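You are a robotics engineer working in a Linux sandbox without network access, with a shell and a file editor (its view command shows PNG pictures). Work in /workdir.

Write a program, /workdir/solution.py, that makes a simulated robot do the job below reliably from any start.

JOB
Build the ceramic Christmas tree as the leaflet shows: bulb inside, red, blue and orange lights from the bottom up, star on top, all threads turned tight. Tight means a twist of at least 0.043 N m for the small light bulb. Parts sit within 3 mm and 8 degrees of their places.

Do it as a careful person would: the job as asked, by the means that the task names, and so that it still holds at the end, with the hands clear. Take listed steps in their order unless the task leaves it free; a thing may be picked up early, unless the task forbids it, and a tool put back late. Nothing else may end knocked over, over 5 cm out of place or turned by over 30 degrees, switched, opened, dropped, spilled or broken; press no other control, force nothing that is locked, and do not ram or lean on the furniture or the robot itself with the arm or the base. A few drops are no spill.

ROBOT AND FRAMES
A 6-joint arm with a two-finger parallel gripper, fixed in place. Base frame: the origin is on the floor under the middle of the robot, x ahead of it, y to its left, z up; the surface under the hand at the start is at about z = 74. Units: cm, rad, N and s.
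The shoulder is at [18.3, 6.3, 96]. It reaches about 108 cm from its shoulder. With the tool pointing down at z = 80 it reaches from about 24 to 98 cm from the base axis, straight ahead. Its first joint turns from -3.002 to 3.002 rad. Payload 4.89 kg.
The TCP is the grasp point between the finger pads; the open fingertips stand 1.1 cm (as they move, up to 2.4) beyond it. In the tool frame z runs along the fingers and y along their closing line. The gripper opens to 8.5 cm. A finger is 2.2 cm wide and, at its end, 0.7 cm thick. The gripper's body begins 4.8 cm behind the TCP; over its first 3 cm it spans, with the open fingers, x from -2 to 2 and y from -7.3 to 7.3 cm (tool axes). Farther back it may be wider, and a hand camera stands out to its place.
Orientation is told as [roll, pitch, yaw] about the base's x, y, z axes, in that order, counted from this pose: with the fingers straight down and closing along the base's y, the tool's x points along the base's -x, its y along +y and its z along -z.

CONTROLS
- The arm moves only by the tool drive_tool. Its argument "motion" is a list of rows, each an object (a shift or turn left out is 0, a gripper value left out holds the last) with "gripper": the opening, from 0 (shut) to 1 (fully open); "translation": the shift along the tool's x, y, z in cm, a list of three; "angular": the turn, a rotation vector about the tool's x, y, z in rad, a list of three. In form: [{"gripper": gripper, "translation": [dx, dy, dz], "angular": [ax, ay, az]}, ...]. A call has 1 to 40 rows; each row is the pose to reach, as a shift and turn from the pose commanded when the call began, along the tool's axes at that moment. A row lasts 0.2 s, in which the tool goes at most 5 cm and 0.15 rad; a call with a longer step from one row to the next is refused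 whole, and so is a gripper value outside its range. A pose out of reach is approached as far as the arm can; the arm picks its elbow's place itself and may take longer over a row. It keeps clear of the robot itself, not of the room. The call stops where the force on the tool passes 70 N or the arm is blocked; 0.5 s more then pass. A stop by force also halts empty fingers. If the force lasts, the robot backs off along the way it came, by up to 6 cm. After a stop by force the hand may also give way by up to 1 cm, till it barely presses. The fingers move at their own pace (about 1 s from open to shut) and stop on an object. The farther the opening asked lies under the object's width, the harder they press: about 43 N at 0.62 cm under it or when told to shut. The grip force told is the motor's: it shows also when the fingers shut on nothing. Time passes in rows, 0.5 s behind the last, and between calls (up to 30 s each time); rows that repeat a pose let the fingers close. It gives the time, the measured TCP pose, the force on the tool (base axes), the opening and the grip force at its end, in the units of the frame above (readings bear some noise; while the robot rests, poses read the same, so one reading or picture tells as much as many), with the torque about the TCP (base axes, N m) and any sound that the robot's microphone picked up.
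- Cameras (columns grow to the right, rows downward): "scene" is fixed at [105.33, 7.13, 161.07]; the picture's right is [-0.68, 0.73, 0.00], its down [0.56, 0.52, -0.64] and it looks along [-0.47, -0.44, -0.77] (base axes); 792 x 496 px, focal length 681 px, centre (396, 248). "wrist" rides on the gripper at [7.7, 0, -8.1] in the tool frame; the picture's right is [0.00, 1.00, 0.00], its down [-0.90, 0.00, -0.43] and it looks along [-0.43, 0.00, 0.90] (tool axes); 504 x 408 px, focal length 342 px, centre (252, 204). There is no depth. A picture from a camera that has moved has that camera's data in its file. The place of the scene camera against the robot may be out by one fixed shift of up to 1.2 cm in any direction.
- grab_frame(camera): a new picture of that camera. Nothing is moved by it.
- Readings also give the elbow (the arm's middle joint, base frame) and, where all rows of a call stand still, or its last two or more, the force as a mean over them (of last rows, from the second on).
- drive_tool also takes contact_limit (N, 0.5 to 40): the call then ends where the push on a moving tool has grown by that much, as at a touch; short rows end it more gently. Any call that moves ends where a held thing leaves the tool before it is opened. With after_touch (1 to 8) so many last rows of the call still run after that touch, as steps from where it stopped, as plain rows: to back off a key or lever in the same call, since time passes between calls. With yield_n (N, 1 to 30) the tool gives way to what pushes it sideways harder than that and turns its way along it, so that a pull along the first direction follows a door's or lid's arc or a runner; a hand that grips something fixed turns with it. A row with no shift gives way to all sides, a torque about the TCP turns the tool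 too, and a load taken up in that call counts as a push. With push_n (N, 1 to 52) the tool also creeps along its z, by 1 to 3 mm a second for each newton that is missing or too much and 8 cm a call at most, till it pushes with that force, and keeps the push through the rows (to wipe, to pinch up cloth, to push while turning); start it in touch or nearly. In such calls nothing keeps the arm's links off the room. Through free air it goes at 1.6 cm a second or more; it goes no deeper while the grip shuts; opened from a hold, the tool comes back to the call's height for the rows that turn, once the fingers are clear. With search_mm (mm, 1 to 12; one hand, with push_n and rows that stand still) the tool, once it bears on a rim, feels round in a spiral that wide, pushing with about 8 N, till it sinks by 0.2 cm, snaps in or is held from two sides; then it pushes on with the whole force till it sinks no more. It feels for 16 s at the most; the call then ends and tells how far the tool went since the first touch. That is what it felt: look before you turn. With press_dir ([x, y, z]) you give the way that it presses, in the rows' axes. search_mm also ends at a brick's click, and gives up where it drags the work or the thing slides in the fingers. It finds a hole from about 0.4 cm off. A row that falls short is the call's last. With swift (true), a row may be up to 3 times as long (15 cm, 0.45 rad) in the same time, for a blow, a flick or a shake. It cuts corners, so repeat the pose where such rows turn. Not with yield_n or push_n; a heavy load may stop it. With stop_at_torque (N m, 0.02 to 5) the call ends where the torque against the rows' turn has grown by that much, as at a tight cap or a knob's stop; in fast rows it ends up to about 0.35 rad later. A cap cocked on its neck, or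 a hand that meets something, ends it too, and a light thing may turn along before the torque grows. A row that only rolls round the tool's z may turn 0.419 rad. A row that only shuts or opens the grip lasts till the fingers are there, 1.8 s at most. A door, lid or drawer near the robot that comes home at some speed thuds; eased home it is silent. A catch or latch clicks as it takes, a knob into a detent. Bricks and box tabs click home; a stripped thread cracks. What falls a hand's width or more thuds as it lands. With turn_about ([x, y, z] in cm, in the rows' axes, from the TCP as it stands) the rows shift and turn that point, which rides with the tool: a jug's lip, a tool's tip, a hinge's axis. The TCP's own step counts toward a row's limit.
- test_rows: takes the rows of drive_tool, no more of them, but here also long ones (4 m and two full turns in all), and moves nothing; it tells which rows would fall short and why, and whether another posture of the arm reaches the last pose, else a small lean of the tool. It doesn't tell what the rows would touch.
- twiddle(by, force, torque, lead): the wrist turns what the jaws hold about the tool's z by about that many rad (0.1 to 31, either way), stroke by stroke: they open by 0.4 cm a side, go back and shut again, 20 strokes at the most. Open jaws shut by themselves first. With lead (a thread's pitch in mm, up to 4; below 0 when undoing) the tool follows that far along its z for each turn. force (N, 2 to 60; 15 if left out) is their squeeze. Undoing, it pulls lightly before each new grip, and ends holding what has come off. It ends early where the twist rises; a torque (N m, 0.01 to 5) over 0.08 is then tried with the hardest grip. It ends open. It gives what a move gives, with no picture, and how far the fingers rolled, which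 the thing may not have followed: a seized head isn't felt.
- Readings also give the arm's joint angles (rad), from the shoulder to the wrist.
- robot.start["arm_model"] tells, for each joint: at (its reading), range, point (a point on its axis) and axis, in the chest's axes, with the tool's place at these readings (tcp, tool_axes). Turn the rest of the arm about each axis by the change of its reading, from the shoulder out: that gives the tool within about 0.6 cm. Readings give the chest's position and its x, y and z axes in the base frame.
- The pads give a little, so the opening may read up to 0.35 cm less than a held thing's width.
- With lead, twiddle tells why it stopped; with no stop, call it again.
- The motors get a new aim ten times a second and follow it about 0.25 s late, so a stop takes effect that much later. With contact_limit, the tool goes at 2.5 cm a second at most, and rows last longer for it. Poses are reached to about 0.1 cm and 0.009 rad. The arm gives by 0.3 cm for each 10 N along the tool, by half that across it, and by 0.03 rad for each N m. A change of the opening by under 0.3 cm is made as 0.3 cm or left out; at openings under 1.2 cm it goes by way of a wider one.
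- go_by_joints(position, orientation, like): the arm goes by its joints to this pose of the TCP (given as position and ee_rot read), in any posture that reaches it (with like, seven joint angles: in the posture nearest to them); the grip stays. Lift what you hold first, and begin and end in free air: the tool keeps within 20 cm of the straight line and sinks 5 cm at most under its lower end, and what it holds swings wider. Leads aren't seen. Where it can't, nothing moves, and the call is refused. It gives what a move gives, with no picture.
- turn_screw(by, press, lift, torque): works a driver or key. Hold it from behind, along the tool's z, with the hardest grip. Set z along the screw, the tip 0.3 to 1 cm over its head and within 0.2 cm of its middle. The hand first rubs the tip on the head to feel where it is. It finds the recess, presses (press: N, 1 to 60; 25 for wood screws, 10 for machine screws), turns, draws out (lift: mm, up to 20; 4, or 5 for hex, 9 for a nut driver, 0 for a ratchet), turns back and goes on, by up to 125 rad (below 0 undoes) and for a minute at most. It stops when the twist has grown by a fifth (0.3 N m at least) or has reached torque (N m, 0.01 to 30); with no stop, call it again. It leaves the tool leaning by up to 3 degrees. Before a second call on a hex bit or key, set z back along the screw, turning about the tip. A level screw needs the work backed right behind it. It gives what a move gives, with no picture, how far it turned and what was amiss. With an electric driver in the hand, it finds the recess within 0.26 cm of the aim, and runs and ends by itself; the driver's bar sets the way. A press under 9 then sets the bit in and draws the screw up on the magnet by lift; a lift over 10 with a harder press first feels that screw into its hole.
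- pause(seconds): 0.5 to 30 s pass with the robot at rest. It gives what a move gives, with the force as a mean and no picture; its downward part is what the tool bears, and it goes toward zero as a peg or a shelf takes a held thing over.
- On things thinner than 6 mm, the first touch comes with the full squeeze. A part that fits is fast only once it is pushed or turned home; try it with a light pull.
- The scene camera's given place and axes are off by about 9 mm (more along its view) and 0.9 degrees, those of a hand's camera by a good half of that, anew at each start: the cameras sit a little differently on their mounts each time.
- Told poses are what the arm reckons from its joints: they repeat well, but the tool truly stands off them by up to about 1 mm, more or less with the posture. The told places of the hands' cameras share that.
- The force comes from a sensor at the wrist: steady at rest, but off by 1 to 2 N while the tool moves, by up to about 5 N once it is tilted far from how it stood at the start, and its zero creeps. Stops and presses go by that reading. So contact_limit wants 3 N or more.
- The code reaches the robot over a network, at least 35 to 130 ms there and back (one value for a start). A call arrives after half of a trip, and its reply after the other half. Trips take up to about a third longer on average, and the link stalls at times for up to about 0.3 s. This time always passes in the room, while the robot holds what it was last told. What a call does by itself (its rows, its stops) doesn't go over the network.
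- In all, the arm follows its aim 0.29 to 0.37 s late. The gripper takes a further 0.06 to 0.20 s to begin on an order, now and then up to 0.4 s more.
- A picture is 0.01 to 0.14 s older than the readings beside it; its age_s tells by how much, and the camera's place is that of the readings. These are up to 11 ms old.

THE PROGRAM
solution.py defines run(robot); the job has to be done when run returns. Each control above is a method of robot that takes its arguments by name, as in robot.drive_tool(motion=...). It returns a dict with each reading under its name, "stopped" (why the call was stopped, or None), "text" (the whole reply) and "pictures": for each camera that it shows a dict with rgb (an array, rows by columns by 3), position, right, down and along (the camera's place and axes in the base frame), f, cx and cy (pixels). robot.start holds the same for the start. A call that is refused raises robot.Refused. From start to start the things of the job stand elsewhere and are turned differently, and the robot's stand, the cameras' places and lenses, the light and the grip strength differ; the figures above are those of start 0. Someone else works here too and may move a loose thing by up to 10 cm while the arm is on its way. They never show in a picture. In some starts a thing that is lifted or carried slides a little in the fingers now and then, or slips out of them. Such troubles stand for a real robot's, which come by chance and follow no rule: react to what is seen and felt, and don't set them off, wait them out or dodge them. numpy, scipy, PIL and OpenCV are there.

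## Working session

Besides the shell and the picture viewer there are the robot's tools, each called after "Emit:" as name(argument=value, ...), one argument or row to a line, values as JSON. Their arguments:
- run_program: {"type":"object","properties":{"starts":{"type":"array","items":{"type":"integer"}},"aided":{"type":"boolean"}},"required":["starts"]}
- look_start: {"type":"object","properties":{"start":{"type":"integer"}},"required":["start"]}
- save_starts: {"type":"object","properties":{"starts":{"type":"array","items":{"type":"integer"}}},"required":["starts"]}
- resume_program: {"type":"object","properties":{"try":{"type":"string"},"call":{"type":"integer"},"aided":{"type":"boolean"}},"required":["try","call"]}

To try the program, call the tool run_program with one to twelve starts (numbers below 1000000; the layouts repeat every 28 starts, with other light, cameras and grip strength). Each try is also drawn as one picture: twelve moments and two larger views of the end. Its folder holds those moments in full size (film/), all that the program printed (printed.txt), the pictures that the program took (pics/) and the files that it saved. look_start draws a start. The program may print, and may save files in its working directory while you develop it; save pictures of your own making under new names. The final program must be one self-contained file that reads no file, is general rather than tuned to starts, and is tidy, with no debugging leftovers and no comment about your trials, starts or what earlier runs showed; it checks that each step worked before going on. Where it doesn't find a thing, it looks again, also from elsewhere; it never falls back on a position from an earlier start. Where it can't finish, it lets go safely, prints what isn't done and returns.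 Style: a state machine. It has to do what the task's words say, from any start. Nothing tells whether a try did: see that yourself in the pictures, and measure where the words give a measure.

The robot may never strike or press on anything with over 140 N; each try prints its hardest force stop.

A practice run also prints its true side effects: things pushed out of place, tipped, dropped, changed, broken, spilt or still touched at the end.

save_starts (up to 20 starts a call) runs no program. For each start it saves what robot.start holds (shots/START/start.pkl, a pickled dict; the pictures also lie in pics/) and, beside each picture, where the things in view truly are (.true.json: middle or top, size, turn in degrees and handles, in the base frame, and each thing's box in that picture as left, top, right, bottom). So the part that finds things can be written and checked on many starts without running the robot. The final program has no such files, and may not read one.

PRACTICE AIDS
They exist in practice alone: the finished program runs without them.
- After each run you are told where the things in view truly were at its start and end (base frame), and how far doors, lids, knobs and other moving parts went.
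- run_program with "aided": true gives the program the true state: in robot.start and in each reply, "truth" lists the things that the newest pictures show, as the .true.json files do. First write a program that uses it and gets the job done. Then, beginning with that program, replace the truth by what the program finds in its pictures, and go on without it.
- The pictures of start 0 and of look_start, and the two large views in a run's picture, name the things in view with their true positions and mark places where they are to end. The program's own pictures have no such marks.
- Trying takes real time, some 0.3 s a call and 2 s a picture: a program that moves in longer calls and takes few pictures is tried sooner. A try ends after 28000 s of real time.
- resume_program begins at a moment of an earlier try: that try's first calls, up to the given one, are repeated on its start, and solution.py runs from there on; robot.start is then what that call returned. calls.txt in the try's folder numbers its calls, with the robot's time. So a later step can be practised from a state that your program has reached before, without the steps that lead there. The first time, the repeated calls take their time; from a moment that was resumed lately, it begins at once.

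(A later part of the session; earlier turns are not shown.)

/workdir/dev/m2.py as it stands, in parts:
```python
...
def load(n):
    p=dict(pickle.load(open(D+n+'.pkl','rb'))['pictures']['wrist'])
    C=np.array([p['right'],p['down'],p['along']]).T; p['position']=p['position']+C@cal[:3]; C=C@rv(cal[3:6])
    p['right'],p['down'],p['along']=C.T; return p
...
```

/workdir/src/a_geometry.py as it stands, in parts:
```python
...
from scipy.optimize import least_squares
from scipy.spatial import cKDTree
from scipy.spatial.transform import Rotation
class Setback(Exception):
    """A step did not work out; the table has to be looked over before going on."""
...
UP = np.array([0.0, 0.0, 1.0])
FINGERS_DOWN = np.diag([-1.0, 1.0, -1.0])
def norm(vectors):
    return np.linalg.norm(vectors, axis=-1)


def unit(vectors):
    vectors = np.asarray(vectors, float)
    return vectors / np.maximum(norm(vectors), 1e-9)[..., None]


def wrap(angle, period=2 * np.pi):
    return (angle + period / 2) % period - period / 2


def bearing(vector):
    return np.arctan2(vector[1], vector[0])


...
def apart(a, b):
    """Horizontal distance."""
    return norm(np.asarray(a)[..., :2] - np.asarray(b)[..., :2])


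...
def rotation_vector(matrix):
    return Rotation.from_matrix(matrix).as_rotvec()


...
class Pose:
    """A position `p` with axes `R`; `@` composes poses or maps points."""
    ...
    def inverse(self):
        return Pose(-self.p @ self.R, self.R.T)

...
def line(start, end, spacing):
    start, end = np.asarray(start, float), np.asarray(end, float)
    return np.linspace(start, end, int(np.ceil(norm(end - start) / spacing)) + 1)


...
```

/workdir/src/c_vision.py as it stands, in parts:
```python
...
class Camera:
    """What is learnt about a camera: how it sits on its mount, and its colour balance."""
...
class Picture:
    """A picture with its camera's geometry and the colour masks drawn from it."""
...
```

View /workdir/start0/pics/000_scene.png

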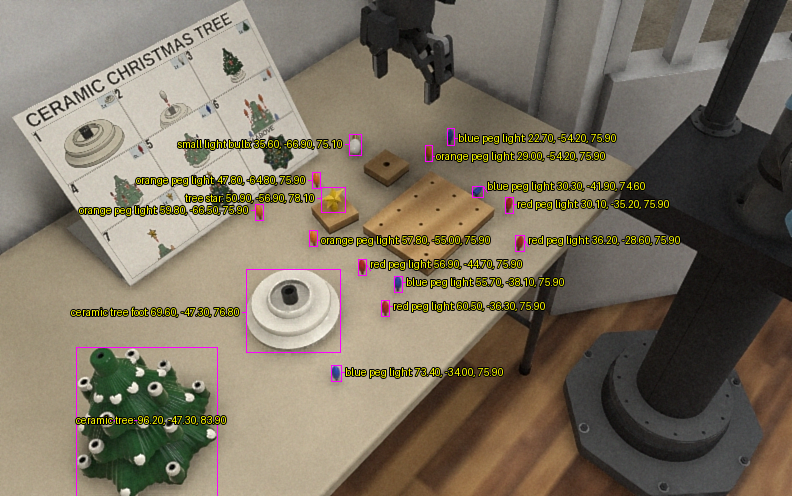

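View /workdir/start0/pics/000_wrist.png

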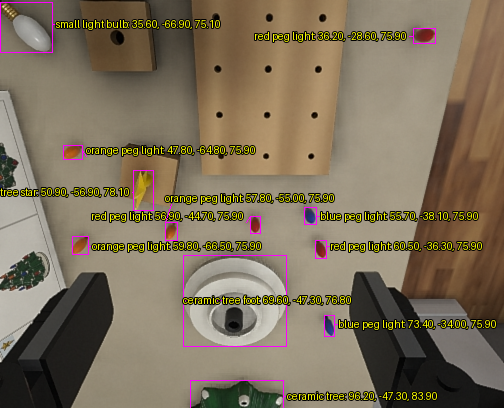

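```bash
cd /workdir && cat solution.py | tail -45; ls runs/005_start12 runs/009_start12 tmp; cat dev/summ.py dev/mont.py; python -c "
import pickle
d=pickle.load(open('shots/0/start.pkl','rb'))
print(d.keys()); print(d['arm_model']); print(d['text'])"
```

```text
        else: s.cp,s.cR=np.array(p,float),R.copy()
        if r['stopped'] or np.linalg.norm(s.p-p)>0.15 or getattr(s,'v',0): print('move t=%.1f'%r['clock'],np.round(p,2),'err',np.round(s.p-p,2),np.round(rlog(s.R@R.T),3),'F',r['contact_force'],'op',r['opening'],r['grip_force'],r['stopped'],list(r.get('pictures',{})))
        return r
    def grip(s,w,hold=0):
        r=s.take(s.robot.drive_tool(motion=[{'gripper':w/8.5}]*(1+hold)))
        print('grip t=%.1f'%r['clock'],w,'op',r['opening'],r['grip_force'],'F',r['contact_force'],r['stopped']); return r
    def snap(s,name,cam='wrist'):
        r=s.robot.grab_frame(camera=cam); pic=r['pictures'][cam]
        pickle.dump({**s.r,**r},open(f'{name}.pkl','wb'))
        cv2.imwrite(f'{name}.png',pic['rgb'][:,:,::-1]); return r
CAMP=np.array([7.7,0,-8.1]); CAMA=unit([-0.43,0,0.9])
def lookpose(target,dist,yaw,tilt):
    R=down(yaw,tilt); c=np.asarray(target,float)-dist*(R@CAMA)
    return c-R@CAMP,R
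def truth(r,name): return [t for t in (r['truth']['things'] if isinstance(r['truth'],dict) else r['truth']) if name in t['name']]
def ray(pic,u,v):
    return np.asarray(pic['along'])+np.asarray(pic['right'])*(u-pic['cx'])/pic['f']+np.asarray(pic['down'])*(v-pic['cy'])/pic['f']
def onplane(pic,u,v,z):
    d=ray(pic,u,v); c=np.asarray(pic['position']); return c+d*(z-c[2])/d[2]
def one(r,name): return [t for t in r['truth'] if t['name']==name][0]
def tr(a,name,label=''):
    r=a.robot.grab_frame(camera='scene')
    for t in r['truth']:
        if t['name']==name: print('  TRUE',label,t['name'],t['centre'],'yaw',t['yaw'],'tilt',t['tilt'],t['foot_top_z'],{k:v for k,v in t.items() if k not in('name','centre','yaw','tilt','foot_top_z','size','box')})
    return r
def brief(r,label=''):
    t=[l for l in r['text'].split('\n') if not l.startswith(('chest','elbow','joint'))]; print(label,' | '.join(t))
def run(robot):
    a=Arm(robot); a.take(robot.pause(seconds=.5)); a.cp,a.cR=a.p.copy(),a.R.copy()
    def near(l):
        r=robot.grab_frame(camera='wrist'); print(l,'tcp',a.p,'F',a.r['contact_force'],[(t['centre'],t['tilt']) for t in r['truth'] if 'peg' in t['name'] and t['centre'][2]>77])
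    R=down(0.19); p=np.array([73.5,-0.75,84.0]); a.move(p,R,step=1); a.grip(.9); a.move(p+[0,0,1.8],step=.5)
    import io,contextlib
    for off in ([.1,0],[0,.2],[-.2,0],[0,-.3],[-.3,0],[0,.4],[0,0]):
        o=np.r_[off,0]
        with contextlib.redirect_stdout(io.StringIO()):
            a.move(p+o+[0,0,1.6],step=.5,hold=1); a.move(p+o-[0,0,.3],step=.15,contact_limit=3.5)
        near(off)
        a.move(a.cp+[0,0,1.6],step=.5)
    a.move(p,step=.3); a.grip(2.2); a.move(p+[-3,0,6]); a.move([70,-15,95])
    S=np.array([82.1,-21.4,79.0]); R=down(np.radians(-87)); c=np.array([0,0,1.4]); p=S-R@c
    a.move(p+[0,0,6],R,g=.35); a.snap('p0'); a.move(p,step=1.5,hold=1); a.grip(0.7); a.snap('p1'); tr(a,'tree star'); a.move(p+[0,0,4],step=1);a.snap('p2'); tr(a,'tree star')
    a.move([76,-12,108],down(0.19)); t=one(tr(a,'ceramic tree'),'ceramic tree'); tr(a,'tree star')
    p=np.array([81.75,0.8,97.55+4.2])-R@c
    a.move(p+[0,0,2],hold=2); a.snap('p3'); tr(a,'tree star'); a.move(p-[0,0,2],step=.15,contact_limit=4); a.snap('p4'); tr(a,'tree star'); a.move(p-[0,0,2],step=.1,contact_limit=6); a.grip(3); tr(a,'tree star'); a.move(a.cp+[-1,0,3]); a.snap('p5'); tr(a,'tree star')
runs/005_start12:
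b0.pkl
b0.png
b1.pkl
b1.png
b2.pkl
b2.png
b3.pkl
b3.png
b4.pkl
b4.png
b5.pkl
b5.png
b6.pkl
b6.png
b7.pkl
b7.png
b8.pkl
b8.png
b9.pkl
b9.png
calls.txt
f0.pkl
f0.png
f1.pkl
f1.png
f2.pkl
f2.png
f3.pkl
f3.png
film
film.png
g0.pkl
g0.png
g13.pkl
g13.png
g25.pkl
g25.png
g40.pkl
g40.png
g85.pkl
g85.png
h0.pkl
h0.png
h1.pkl
h1.png
h2.pkl
h2.png
pics
printed.txt
s0.pkl
s0.png
s1.pkl
s1.png
s2.pkl
s2.png
solution.py
t0.pkl
t0.png
t1.pkl
t1.png
t2.pkl
t2.png
t3.pkl
t3.png
t4.pkl
t4.png
t5.pkl
t5.png
t6.pkl
t6.png
t7.pkl
t7.png
u0.pkl
u0.png
u1.pkl
u1.png
u2.pkl
u2.png

runs/009_start12:
calls.txt
film
film.png
p0.pkl
p0.png
p1.pkl
p1.png
p2.pkl
p2.png
p3.pkl
p3.png
p4.pkl
p4.png
p5.pkl
p5.png
pics
printed.txt
solution.py

tmp:
a.png
b.png
cal12.npy
m0.png
m12.png
m18.png
m24.png
m6.png
import json,pickle,numpy as np,sys
for s in range(28):
    try: st=pickle.load(open(f'shots/{s}/start.pkl','rb'))
    except: continue
    T={}
    th=json.load(open(f'shots/{s}/pics/000_scene.true.json'))['things']
    print('---',s,'tcp',st['position'],st['ee_rot'],'sh',st['arm_model']['point'][1],st['chest position'],'cam',st['pictures']['scene']['position'],st['pictures']['scene']['f'],st['pictures']['wrist']['f'],len(th))
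    for t in th:
        if 'peg' in t['name'] and t['tilt']==0: continue
        print('   ',t['name'],t['centre'],t['size'],t['yaw'],t['tilt'],t['foot_top_z'])
import pickle,numpy as np,cv2
for g in range(0,28,6):
    ims=[]
    for s in range(g,g+6):
        if s>=28: ims.append(np.zeros((496,792,3),np.uint8)); continue
        st=pickle.load(open(f'shots/{s}/start.pkl','rb'))
        im=st['pictures']['scene']['rgb'][:,:,::-1].copy()
        im=cv2.resize(im,(792,496))
        cv2.putText(im,str(s),(5,25),0,1,(0,255,255),2)
        ims.append(im)
    cv2.imwrite(f'tmp/m{g}.png',np.vstack([np.hstack(ims[i:i+2]) for i in (0,2,4)]))
st=pickle.load(open(f'shots/0/start.pkl','rb'))
im=st['pictures']['scene']['rgb'][:,:,::-1]
cv2.imwrite('tmp/a.png',cv2.resize(im[0:300,0:340],None,fx=4,fy=4,interpolation=cv2.INTER_CUBIC))
dict_keys(['stopped', 'text', 'clock', 'position', 'ee_rot', 'contact_force', 'ft_torque', 'opening', 'grip_force', 'joint angles', 'elbow', 'chest position', 'chest axes', 'pictures', 'arm_model'])
{'at': [-1.09624, 0.24976, 0.0, 1.55317, 1.80135, 1.57132, -1.09851], 'range': [[-2.96706, 2.96706], [-1.65806, 1.95477], [0.0, 0.0], [0.03491, 2.86234], [-1.15192, 4.76475], [-2.96706, 2.96706], [-3.05433, 3.05433]], 'point': [[6.0, 0.0, 0.0], [18.28, 6.31, 0.0], [18.28, 6.31, 0.0], [11.42, -9.02, 41.18], [28.85, -42.96, 32.16], [40.15, -37.15, 32.16], [44.71, -46.04, 22.15]], 'axis': [[0.0, 0.0, 1.0], [0.8895, 0.4569, 0.0], [0.0, 0.0, 0.0], [0.8895, 0.4569, 0.0], [-0.8895, -0.4569, 0.0], [-0.4569, 0.8895, 0.0016], [-0.0011, 0.0012, -1.0]], 'slides': [False, False, False, False, False, False, False], 'tcp': [44.69, -46.02, 7.94], 'tool_axes': [[-1.0, -0.0022, 0.0011], [-0.0022, 1.0, 0.0012], [-0.0011, 0.0012, -1.0]]}
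clock: 0.0
position: [44.68, -46.02, 103.95]
ee_rot: [0.001, 0.002, 0.002]
contact_force: [0.0, 0.0, 0.0]
ft_torque: [0.0, 0.0, 0.0]
opening: 8.52
grip_force: 0.0
joint angles: [-1.096, 0.25, 0.0, 1.553, 1.801, 1.571, -1.098]
elbow: [11.39, -9.01, 137.2]
chest position: [-0.01, 0.0, 96.01]
chest axes: [[1.0, 0.0, 0.0], [0.0, 1.0, 0.0], [0.0, 0.0, 1.0]]
```

```bash
cd /workdir && python - <<'E'
import pickle,numpy as np,cv2
ims=[]
for s in range(28):
    st=pickle.load(open(f'shots/{s}/start.pkl','rb'))
    im=cv2.resize(st['pictures']['scene']['rgb'][:,:,::-1].copy(),(475,298),interpolation=cv2.INTER_AREA)
    cv2.putText(im,str(s),(5,25),0,1,(0,255,255),2); ims.append(im)
cv2.imwrite('tmp/a.png',np.vstack([np.hstack(ims[i:i+4]) for i in range(0,16,4)]))
cv2.imwrite('tmp/b.png',np.vstack([np.hstack(ims[i:i+4]) for i in range(16,28,4)]))
E
```

```text
(no output)
```

View /workdir/tmp/a.png

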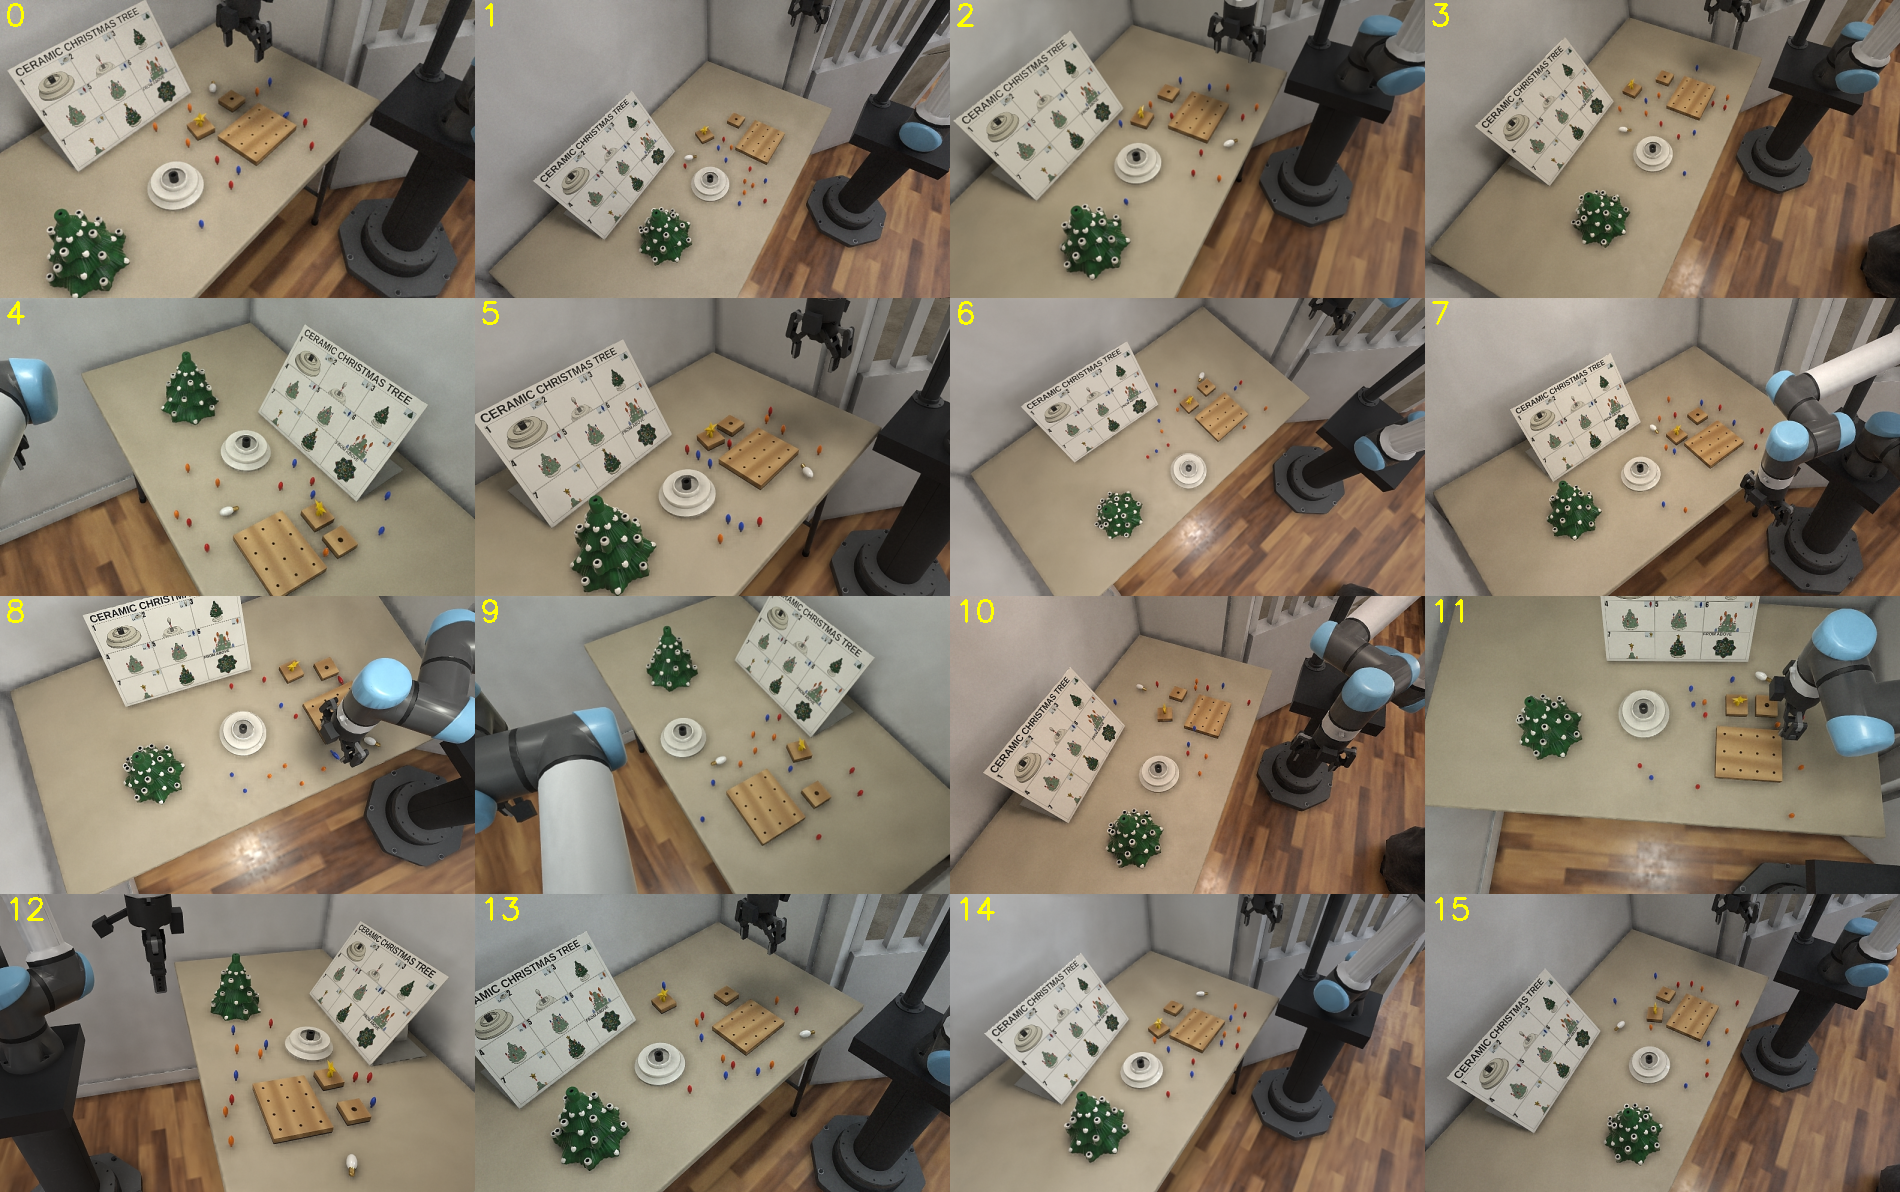

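View /workdir/tmp/b.png

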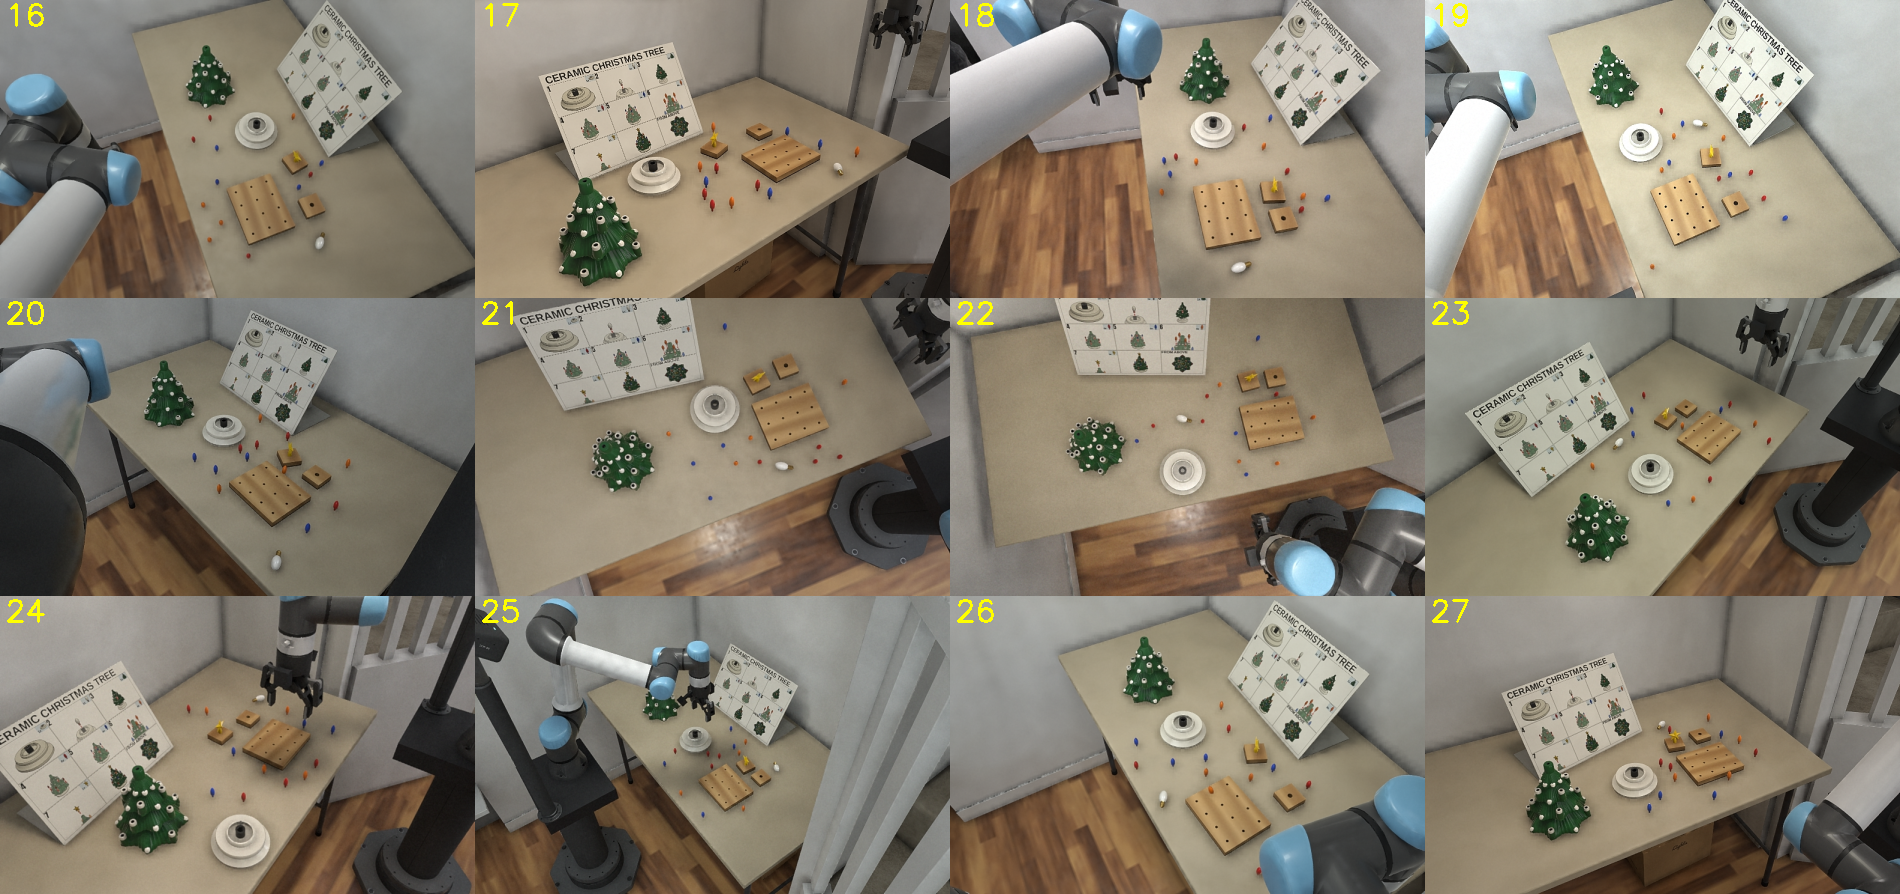

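```bash
cd /workdir && cat > src/d_arm.py <<'E'
# ---------------------------------------------------------------------------------------------
# The room that the arm takes
# ---------------------------------------------------------------------------------------------

ARM_BASE = np.array([6.0, 0.0, 96.0])
UPPER_ARM, FOREARM = 42.5, 39.2
WRIST_SIDE, WRIST_BACK, HAND_LENGTH = 13.4, 10.0, 24.22
FULL_OPENING = 8.5
WRIST_CAMERA = Pose([7.7, 0.0, -8.1], np.array([[0.0, -0.902, -0.431], [1.0, 0.0, 0.0],
                                                [0.0, -0.431, 0.902]]))


def fingertip(opening):
    """How far the fingers stand out beyond the TCP."""
    return np.sqrt(5.7 ** 2 - (opening / 2 - 0.6) ** 2) - 3.3


def finger_pieces(opening):
    """Corner points of the convex pieces of both fingers, in the tool frame."""
    inner, tip = opening / 2, fingertip(opening)
    pad = [(inner, tip), (inner + 0.75, tip), (inner + 1.35, tip - 0.7), (inner, tip - 4.0),
           (inner + 1.35, tip - 4.0)]
    links = [(inner + 0.3, tip - 3.7), (inner + 3.5, tip - 4.0), (7.0, -6.0), (0.5, -6.0)]
    return [np.array([[x, side * y, z] for x in (-half, half) for y, z in piece])
            for side in (-1, 1) for piece, half in ((pad, 1.1), (links, 1.95))]


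@functools.lru_cache(maxsize=64)
def hand_balls(opening):
    """Spheres (x, y, z, radius) that cover the hand, in the tool frame."""
    inner, tip = opening / 2, fingertip(opening)
    knuckle, elbow = (inner + 2.6, tip - 4.9), (5.5 + 0.1 * opening, -6.2)
    finger = [((inner + 0.35, tip - 0.33), (inner + 0.35, tip - 3.4), 0.42, (-0.77, 0.0, 0.77)),
              ((inner + 0.85, tip - 1.2), (inner + 0.85, tip - 3.8), 0.6, (-0.58, 0.58)),
              ((inner + 1.2, tip - 4.6), knuckle, 1.15, (-1.1, 1.1)),
              (knuckle, elbow, 1.25, (-1.0, 1.0)),
              ((1.3, -6.0), (inner + 1.2, tip - 4.6), 1.15, (-1.1, 1.1)),
              ((1.2, -6.9), (4.8, -7.6), 2.4, (0.0,))]
    balls = [(x, side * y, z, radius) for start, end, radius, columns in finger
             for y, z in line(start, end, 1.3 * radius) for x in columns for side in (-1, 1)]
    balls += [(0.0, 0.0, z, 4.4) for z in (-11.2, -13.5)]
    balls += [(x, 0.0, z, 2.1) for x in (7.5, 9.0) for z in (-8.7, -10.2)] + [(5.2, 0, -12, 2.0)]
    balls += [(-4.2, y, z, 1.7) for y in (-0.9, 0.9) for z in (-8.9, -11.0)]
    return np.array(balls)


class Posture:
    """How the arm stands for each of a list of tool poses."""

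    LINK_RADIUS = 5.4

    def __init__(self, poses):
        self.p = np.array([pose.p for pose in poses])
        self.R = np.array([pose.R for pose in poses])
        axis = self.R[:, :, 2]
        wrist = self.p - HAND_LENGTH * axis
        distance = np.maximum(apart(wrist, ARM_BASE), WRIST_SIDE + 1.0)
        self.pan = bearing((wrist - ARM_BASE).T) - np.arcsin(WRIST_SIDE / distance)
        ahead = np.c_[np.cos(self.pan), np.sin(self.pan), np.zeros(len(poses))]
        left = np.cross(UP, ahead)
        back = unit(np.cross(left, axis))
        self.roll = np.arctan2(-np.sum(back * self.R[:, :, 1], 1), np.sum(back * self.R[:, :, 0], 1))
        corner = wrist + WRIST_BACK * back
        end = corner - WRIST_SIDE * left
        span = norm(end - ARM_BASE)
        rise = np.arctan2(end[:, 2] - ARM_BASE[2], np.sum((end - ARM_BASE) * ahead, 1)) + np.arccos(
            np.clip((UPPER_ARM ** 2 + span ** 2 - FOREARM ** 2) / (2 * UPPER_ARM * span), -1, 1))
        elbow = ARM_BASE + UPPER_ARM * (np.cos(rise)[:, None] * ahead + np.sin(rise)[:, None] * UP)
        self.links = np.stack([end + (elbow - end) * share for share in (0.15, 0.3, 0.45, 0.6)]
                              + [corner - left * step for step in (0.0, 4.5, 9.0, 14.0)]
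                              + [wrist + back * step for step in (5.0, 11.5)]
                              + [wrist + axis * step for step in (-1.5, 3.0, 7.0)], 1)
        # What is left, roughly in cm, before a joint limit or a singular posture is met.
        self.spare = np.min([UPPER_ARM + FOREARM - 0.6 - span, span - 22.0, distance - 24.0,
                             30.0 * (0.88 - np.abs(np.sum(axis * left, 1))),
                             15.0 * (2.95 - np.abs(self.roll))], 0)


class Obstacles:
    """Points on things, a level below which nothing may go, and a fence that keeps off walls."""

    FAR = 3.0

    def __init__(self, points, floor, fence):
        self.points, self.floor, self.fence = cKDTree(points), floor, fence

    def ball_gaps(self, centres, radii, raised=0.0):
        """The least gap for each row of spheres, up to FAR."""
        radii = np.broadcast_to(radii, centres.shape[1])
        gaps = np.minimum(centres[..., 2] - self.floor - raised,
                          -(centres[..., :2] @ self.fence[:, :2].T + self.fence[:, 2]).max(-1))
        for group in (radii < 1.5, radii >= 1.5):
            if group.any():
                gaps[:, group] = np.minimum(gaps[:, group], self.points.query(
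                    centres[:, group], distance_upper_bound=radii[group].max() + self.FAR)[0])
        return np.minimum((gaps - radii).min(1), self.FAR)

    def gaps(self, poses, opening, load=None, raised=0.0):
        """The room left round arm, hand and load at each pose; -inf where it is out of reach."""
        posture, balls = Posture(poses), hand_balls(round(opening, 1))
        if load is not None:
            balls = np.vstack([balls, np.c_[load.pose @ load.kind.balls[:, :3],
                                            load.kind.balls[:, 3]]])
        gaps, able = np.full(len(poses), -np.inf), posture.spare > 0
        if able.any():
            centres = posture.p[able, None] + balls[:, :3] @ posture.R[able].transpose(0, 2, 1)
            gaps[able] = np.minimum(self.ball_gaps(centres, balls[:, 3], raised),
                                    self.ball_gaps(posture.links[able], Posture.LINK_RADIUS, raised))
        return gaps

    def in_sight(self, eyes, targets, skip=1.5):
        """Whether each line of sight is free, up to `skip` before its target."""
        eyes, targets = np.broadcast_arrays(np.atleast_2d(eyes), np.atleast_2d(targets))
        steps = np.arange(skip, 30.0, 0.7)[:, None]
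        spots = targets[:, None] + unit(eyes - targets)[:, None] * steps
        blocked = np.isfinite(self.points.query(spots, distance_upper_bound=0.55)[0])
        return ~(blocked & (steps[:, 0] < norm(eyes - targets)[:, None])).any(1)


# ---------------------------------------------------------------------------------------------
# Paths. A station is (x, y, z, heading, lean, side lean), the heading unwound as the wrist is.
# ---------------------------------------------------------------------------------------------

def station(pose):
    posture = Posture([pose])
    heading, pitch, side = Rotation.from_matrix(pose.R @ FINGERS_DOWN).as_euler("ZYX")
    unwound = posture.pan[0] - posture.roll[0]
    return np.r_[pose.p, unwound + wrap(heading - unwound), -pitch, side]


def poses_at(stations):
    turns = Rotation.from_euler("ZYX", stations[:, 3:] * [1.0, -1.0, 1.0]).as_matrix()
    return [Pose(place, turn @ FINGERS_DOWN) for place, turn in zip(stations[:, :3], turns)]


def effort(a, b):
    """About how far the parts of the hand move between stations."""
    return norm((a - b) * [1.0, 1.0, 1.0, 9.0, 20.0, 20.0])


def detour_stations(start, goal, table, keep_lean):
    """Stations over both ends and round the middle of a way."""
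    stations = []
    for end in (start, goal):
        inward = np.r_[unit((ARM_BASE - end[:3]) * [1.0, 1.0, 0.0]), 0.0, 0.0, 0.0]
        back = np.r_[-poses_at(end[None])[0].axis, 0.0, 0.0, 0.0]
        stations += [end + back * step for step in (4.0, 10.0)]
        stations += [end + np.eye(6)[2] * rise + inward * rise * slope
                     for rise in (2.5, 5.0, 9.0, 14.0, 20.0, 28.0) for slope in (0.0, 0.5)]
    spread = np.random.default_rng(0)
    for _ in range(110):
        middle = start + (goal - start) * spread.uniform()
        middle[:2] += spread.normal(0.0, 11.0, 2)
        middle[2] = max(middle[2], table + spread.uniform(8.0, 36.0))
        if not keep_lean:
            middle[3] = start[3] + (goal[3] - start[3]) * spread.uniform()
            middle[4:] *= spread.integers(2)
        stations.append(middle)
    return np.array(stations)


def find_path(start, goal, obstacles, opening, load):
    """Stations that lead from one pose to another with room to spare, or None."""
    ends = np.array([station(start), station(goal)])
    keep_lean = load is not None and load.kind in (TREE, FOOT)

    def gaps(stations):
        return obstacles.gaps(poses_at(stations), opening, load, raised=2.5)

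    def roomy(stations, margin):
        """Near a tight end less room is asked for."""
        away = effort(stations[:, None], ends)
        needed = np.minimum(margin, (at_ends - 0.1 - 0.15 * np.abs(at_ends) + 0.1 * away).min(1))
        return (gaps(stations) >= needed) | (away[:, 0] < 1.5)

    at_ends = gaps(ends)
    if not np.isfinite(at_ends[1]):
        return None
    at_ends[0] = at_ends[0] if np.isfinite(at_ends[0]) else 0.5
    detours = detour_stations(*ends, obstacles.floor, keep_lean)
    for margin in (2.0, 0.7):
        nodes = np.vstack([ends, detours[roomy(detours, margin)]])
        costs, passed = effort(nodes[:, None], nodes) + 6.0, set()
        for _ in range(300):
            lengths, towards = dijkstra(costs, indices=1, return_predecessors=True)
            if not np.isfinite(lengths[0]):
                break
            way = [0]
            while way[-1] != 1:
                way.append(towards[way[-1]])
            for a, b in zip(way, way[1:]):
                count = int(effort(nodes[a], nodes[b]) / 1.2) + 2
                if (a, b) not in passed and not roomy(np.linspace(nodes[a], nodes[b], count),
                                                      margin).all():
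                    costs[a, b] = costs[b, a] = np.inf
                    break
                passed.add((a, b))
            else:
                return nodes[way]
    return None


# ---------------------------------------------------------------------------------------------
# The arm
# ---------------------------------------------------------------------------------------------

class Arm:
    """Moves the hand, takes pictures and keeps the newest readings."""

    def __init__(self, robot):
        self.robot = robot
        self.camera, self.scene_camera = Camera(), Camera()
        self.load = None        # the Thing in the fingers, its pose in the tool frame
        self.aim = None         # the tool axes last commanded
        self.note(robot.start)

    def note(self, reply):
        turn = Rotation.from_euler("xyz", reply["ee_rot"]).as_matrix()
        self.pose = Pose(reply["position"], turn @ FINGERS_DOWN)
        self.opening = float(np.clip(reply["opening"], 0.0, FULL_OPENING))
        self.force = np.array(reply.get("mean force", reply["contact_force"]), float)
        if self.aim is None or norm(rotation_vector(self.aim.T @ self.pose.R)) > 0.012:
            self.aim = self.pose.R
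        return reply

    def follow(self, stations, pace, opening=None, touch=None):
        """Go straight from station to station, `pace` cm a row. True if ended by a touch."""
        poses = []
        for a, b in zip(stations, stations[1:]):
            count = int(max(norm((b - a)[:3]) / pace,
                            np.abs(b - a)[3:].sum() / min(0.135, 0.05 * pace))) + 1
            poses += poses_at(np.linspace(a, b, count + 1)[1:])
            poses += poses[-1:]
        poses += poses[-1:]
        origin = Pose(self.pose.p, self.aim)
        options = {} if touch is None else {"contact_limit": touch}
        while poses:
            rows = []
            while poses and len(rows) < 40 and (not rows or norm(np.array(rows[-1]["angular"])) < 2.8):
                last = poses.pop(0)
                step = origin.inverse() @ last
                rows.append({"translation": step.p.tolist(),
                             "angular": rotation_vector(step.R).tolist()})
            if opening is not None:
                rows[0]["gripper"] = opening / FULL_OPENING
            origin, self.aim = last, last.R
            stop = self.note(self.robot.drive_tool(motion=rows, **options))["stopped"]
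            if stop and touch is not None and "as was asked" in stop:
                return True
            if stop:
                raise Setback("the arm stopped: " + stop)
        return False

    def move(self, goal, pace=1.5, opening=None, touch=None):
        return self.follow([station(self.pose), station(goal)], pace, opening, touch)

    def shift(self, offset, pace=1.5, touch=None):
        return self.move(Pose(self.pose.p + offset, self.aim), pace, touch=touch)

    def travel(self, goal, obstacles, opening=None):
        """Go to a pose by a way that keeps clear of everything."""
        if opening is not None and opening < self.opening - 0.3:
            self.grip(opening)
        path = find_path(self.pose, goal, obstacles, self.opening, self.load)
        if path is None:
            raise Setback("no free way for the arm")
        heavy = self.load is not None and self.load.kind in (TREE, FOOT)
        self.follow(path, 1.8 if heavy else 4.4 if self.load is None else 3.5)
        if opening is not None and opening > self.opening + 0.3:
            self.grip(opening)

    def grip(self, opening):
        self.note(self.robot.drive_tool(motion=[{"gripper": opening / FULL_OPENING}] * 2))

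    def picture(self):
        data = self.robot.grab_frame(camera="wrist")["pictures"]["wrist"]
        return Picture(data, self.camera, [self.pose @ piece for piece in finger_pieces(self.opening)])

    def scene_picture(self):
        return Picture(self.robot.grab_frame(camera="scene")["pictures"]["scene"], self.scene_camera)


E
sed -i 's/^from scipy.spatial import cKDTree/from scipy.sparse.csgraph import dijkstra\nfrom scipy.spatial import ConvexHull, cKDTree/' src/a_geometry.py
cat > dev/lib.py <<'E'
"""exec the parts into this namespace"""
import glob,sys,pickle,json,time
for _f in sorted(glob.glob('/workdir/src/[a-z]_*.py')):
    exec(compile(open(_f).read(),_f,'exec'))
np.set_printoptions(precision=2,suppress=True,linewidth=170)
def tile(ims,cols,out,scale=1):
    ims=[cv2.resize(i,None,fx=scale,fy=scale,interpolation=cv2.INTER_AREA if scale<1 else cv2.INTER_CUBIC) for i in ims]
    h=max(i.shape[0] for i in ims); w=max(i.shape[1] for i in ims)
    o=np.zeros((-(-len(ims)//cols)*h,cols*w,3),np.uint8)
    for k,i in enumerate(ims): o[k//cols*h:k//cols*h+i.shape[0],k%cols*w:k%cols*w+i.shape[1]]=i
    cv2.imwrite(out,o[:,:,::-1])
E
cat > dev/t1.py <<'E'
from lib import *
ims=[]
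for n in ['g0','g13','g25','g40','g85']:
    d=pickle.load(open(f'/workdir/runs/005_start12/{n}.pkl','rb'))
    pose=Pose(d['position'],Rotation.from_euler('xyz',d['ee_rot']).as_matrix()@FINGERS_DOWN)
    P=Picture(d['pictures']['wrist'],Camera(),[pose@p for p in finger_pieces(min(8.5,max(0,d['opening'])))])
    im=P.rgb.copy(); c,_=cv2.findContours(P.hidden.astype(np.uint8),cv2.RETR_LIST,cv2.CHAIN_APPROX_NONE); cv2.drawContours(im,c,-1,(255,0,255),1); ims.append(im)
    po=Posture([pose]); print(po.pan,po.roll,d['joint angles'],po.spare,d['elbow'],station(pose),(pose@WRIST_CAMERA).p-P.told.p, rotation_vector((pose@WRIST_CAMERA).R.T@P.told.R))
tile(ims,3,'/workdir/tmp/a.png')
print(len(hand_balls(2.5)))
E
cd dev && python t1.py; df -h /workdir | tail -1; ls ../runs/009_start12/pics | head; head -5 ../runs/009_start12/calls.txt
```

```text
[-0.72] [-0.72] [-0.724, 0.356, 0.0, 1.651, 2.007, 1.574, -0.723] [25.62] [17.52, -9.27, 135.8] [ 60.01 -29.97  95.05  -0.    -0.    -0.  ] [ 0.03  0.06 -0.06] [ 0.  0. -0.]
[-0.72] [-0.72] [-0.724, 0.356, 0.0, 1.651, 2.007, 1.574, -0.723] [25.62] [17.52, -9.27, 135.8] [ 60.01 -29.97  95.05  -0.    -0.    -0.  ] [ 0.03  0.05 -0.06] [ 0.  0. -0.]
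[-0.72] [-0.72] [-0.724, 0.356, 0.0, 1.651, 2.007, 1.574, -0.723] [25.61] [17.52, -9.27, 135.8] [ 60.01 -29.98  95.05  -0.    -0.    -0.  ] [ 0.03  0.04 -0.06] [ 0.  0. -0.]
[-0.72] [-0.72] [-0.724, 0.356, 0.0, 1.651, 2.007, 1.574, -0.723] [25.62] [17.52, -9.27, 135.8] [ 60.01 -29.97  95.05  -0.    -0.    -0.  ] [ 0.03  0.05 -0.06] [ 0.  0. -0.]
[-0.72] [-0.72] [-0.724, 0.356, 0.0, 1.651, 2.007, 1.574, -0.723] [25.61] [17.52, -9.27, 135.8] [ 60.01 -29.98  95.05  -0.    -0.    -0.  ] [ 0.03  0.05 -0.06] [ 0.  0. -0.]
119
/dev/vda        252G  1.6G   80G   2% /
112_scene.json
112_scene.png
120_wrist.json
120_wrist.png
124_wrist.json
124_wrist.png
129_wrist.json
129_wrist.png
133_wrist.json
133_wrist.png
1 3.1 s drive_tool
2 4.7 s pause
3 6.3 s pause
4 8.1 s drive_tool
5 9.7 s drive_tool
```

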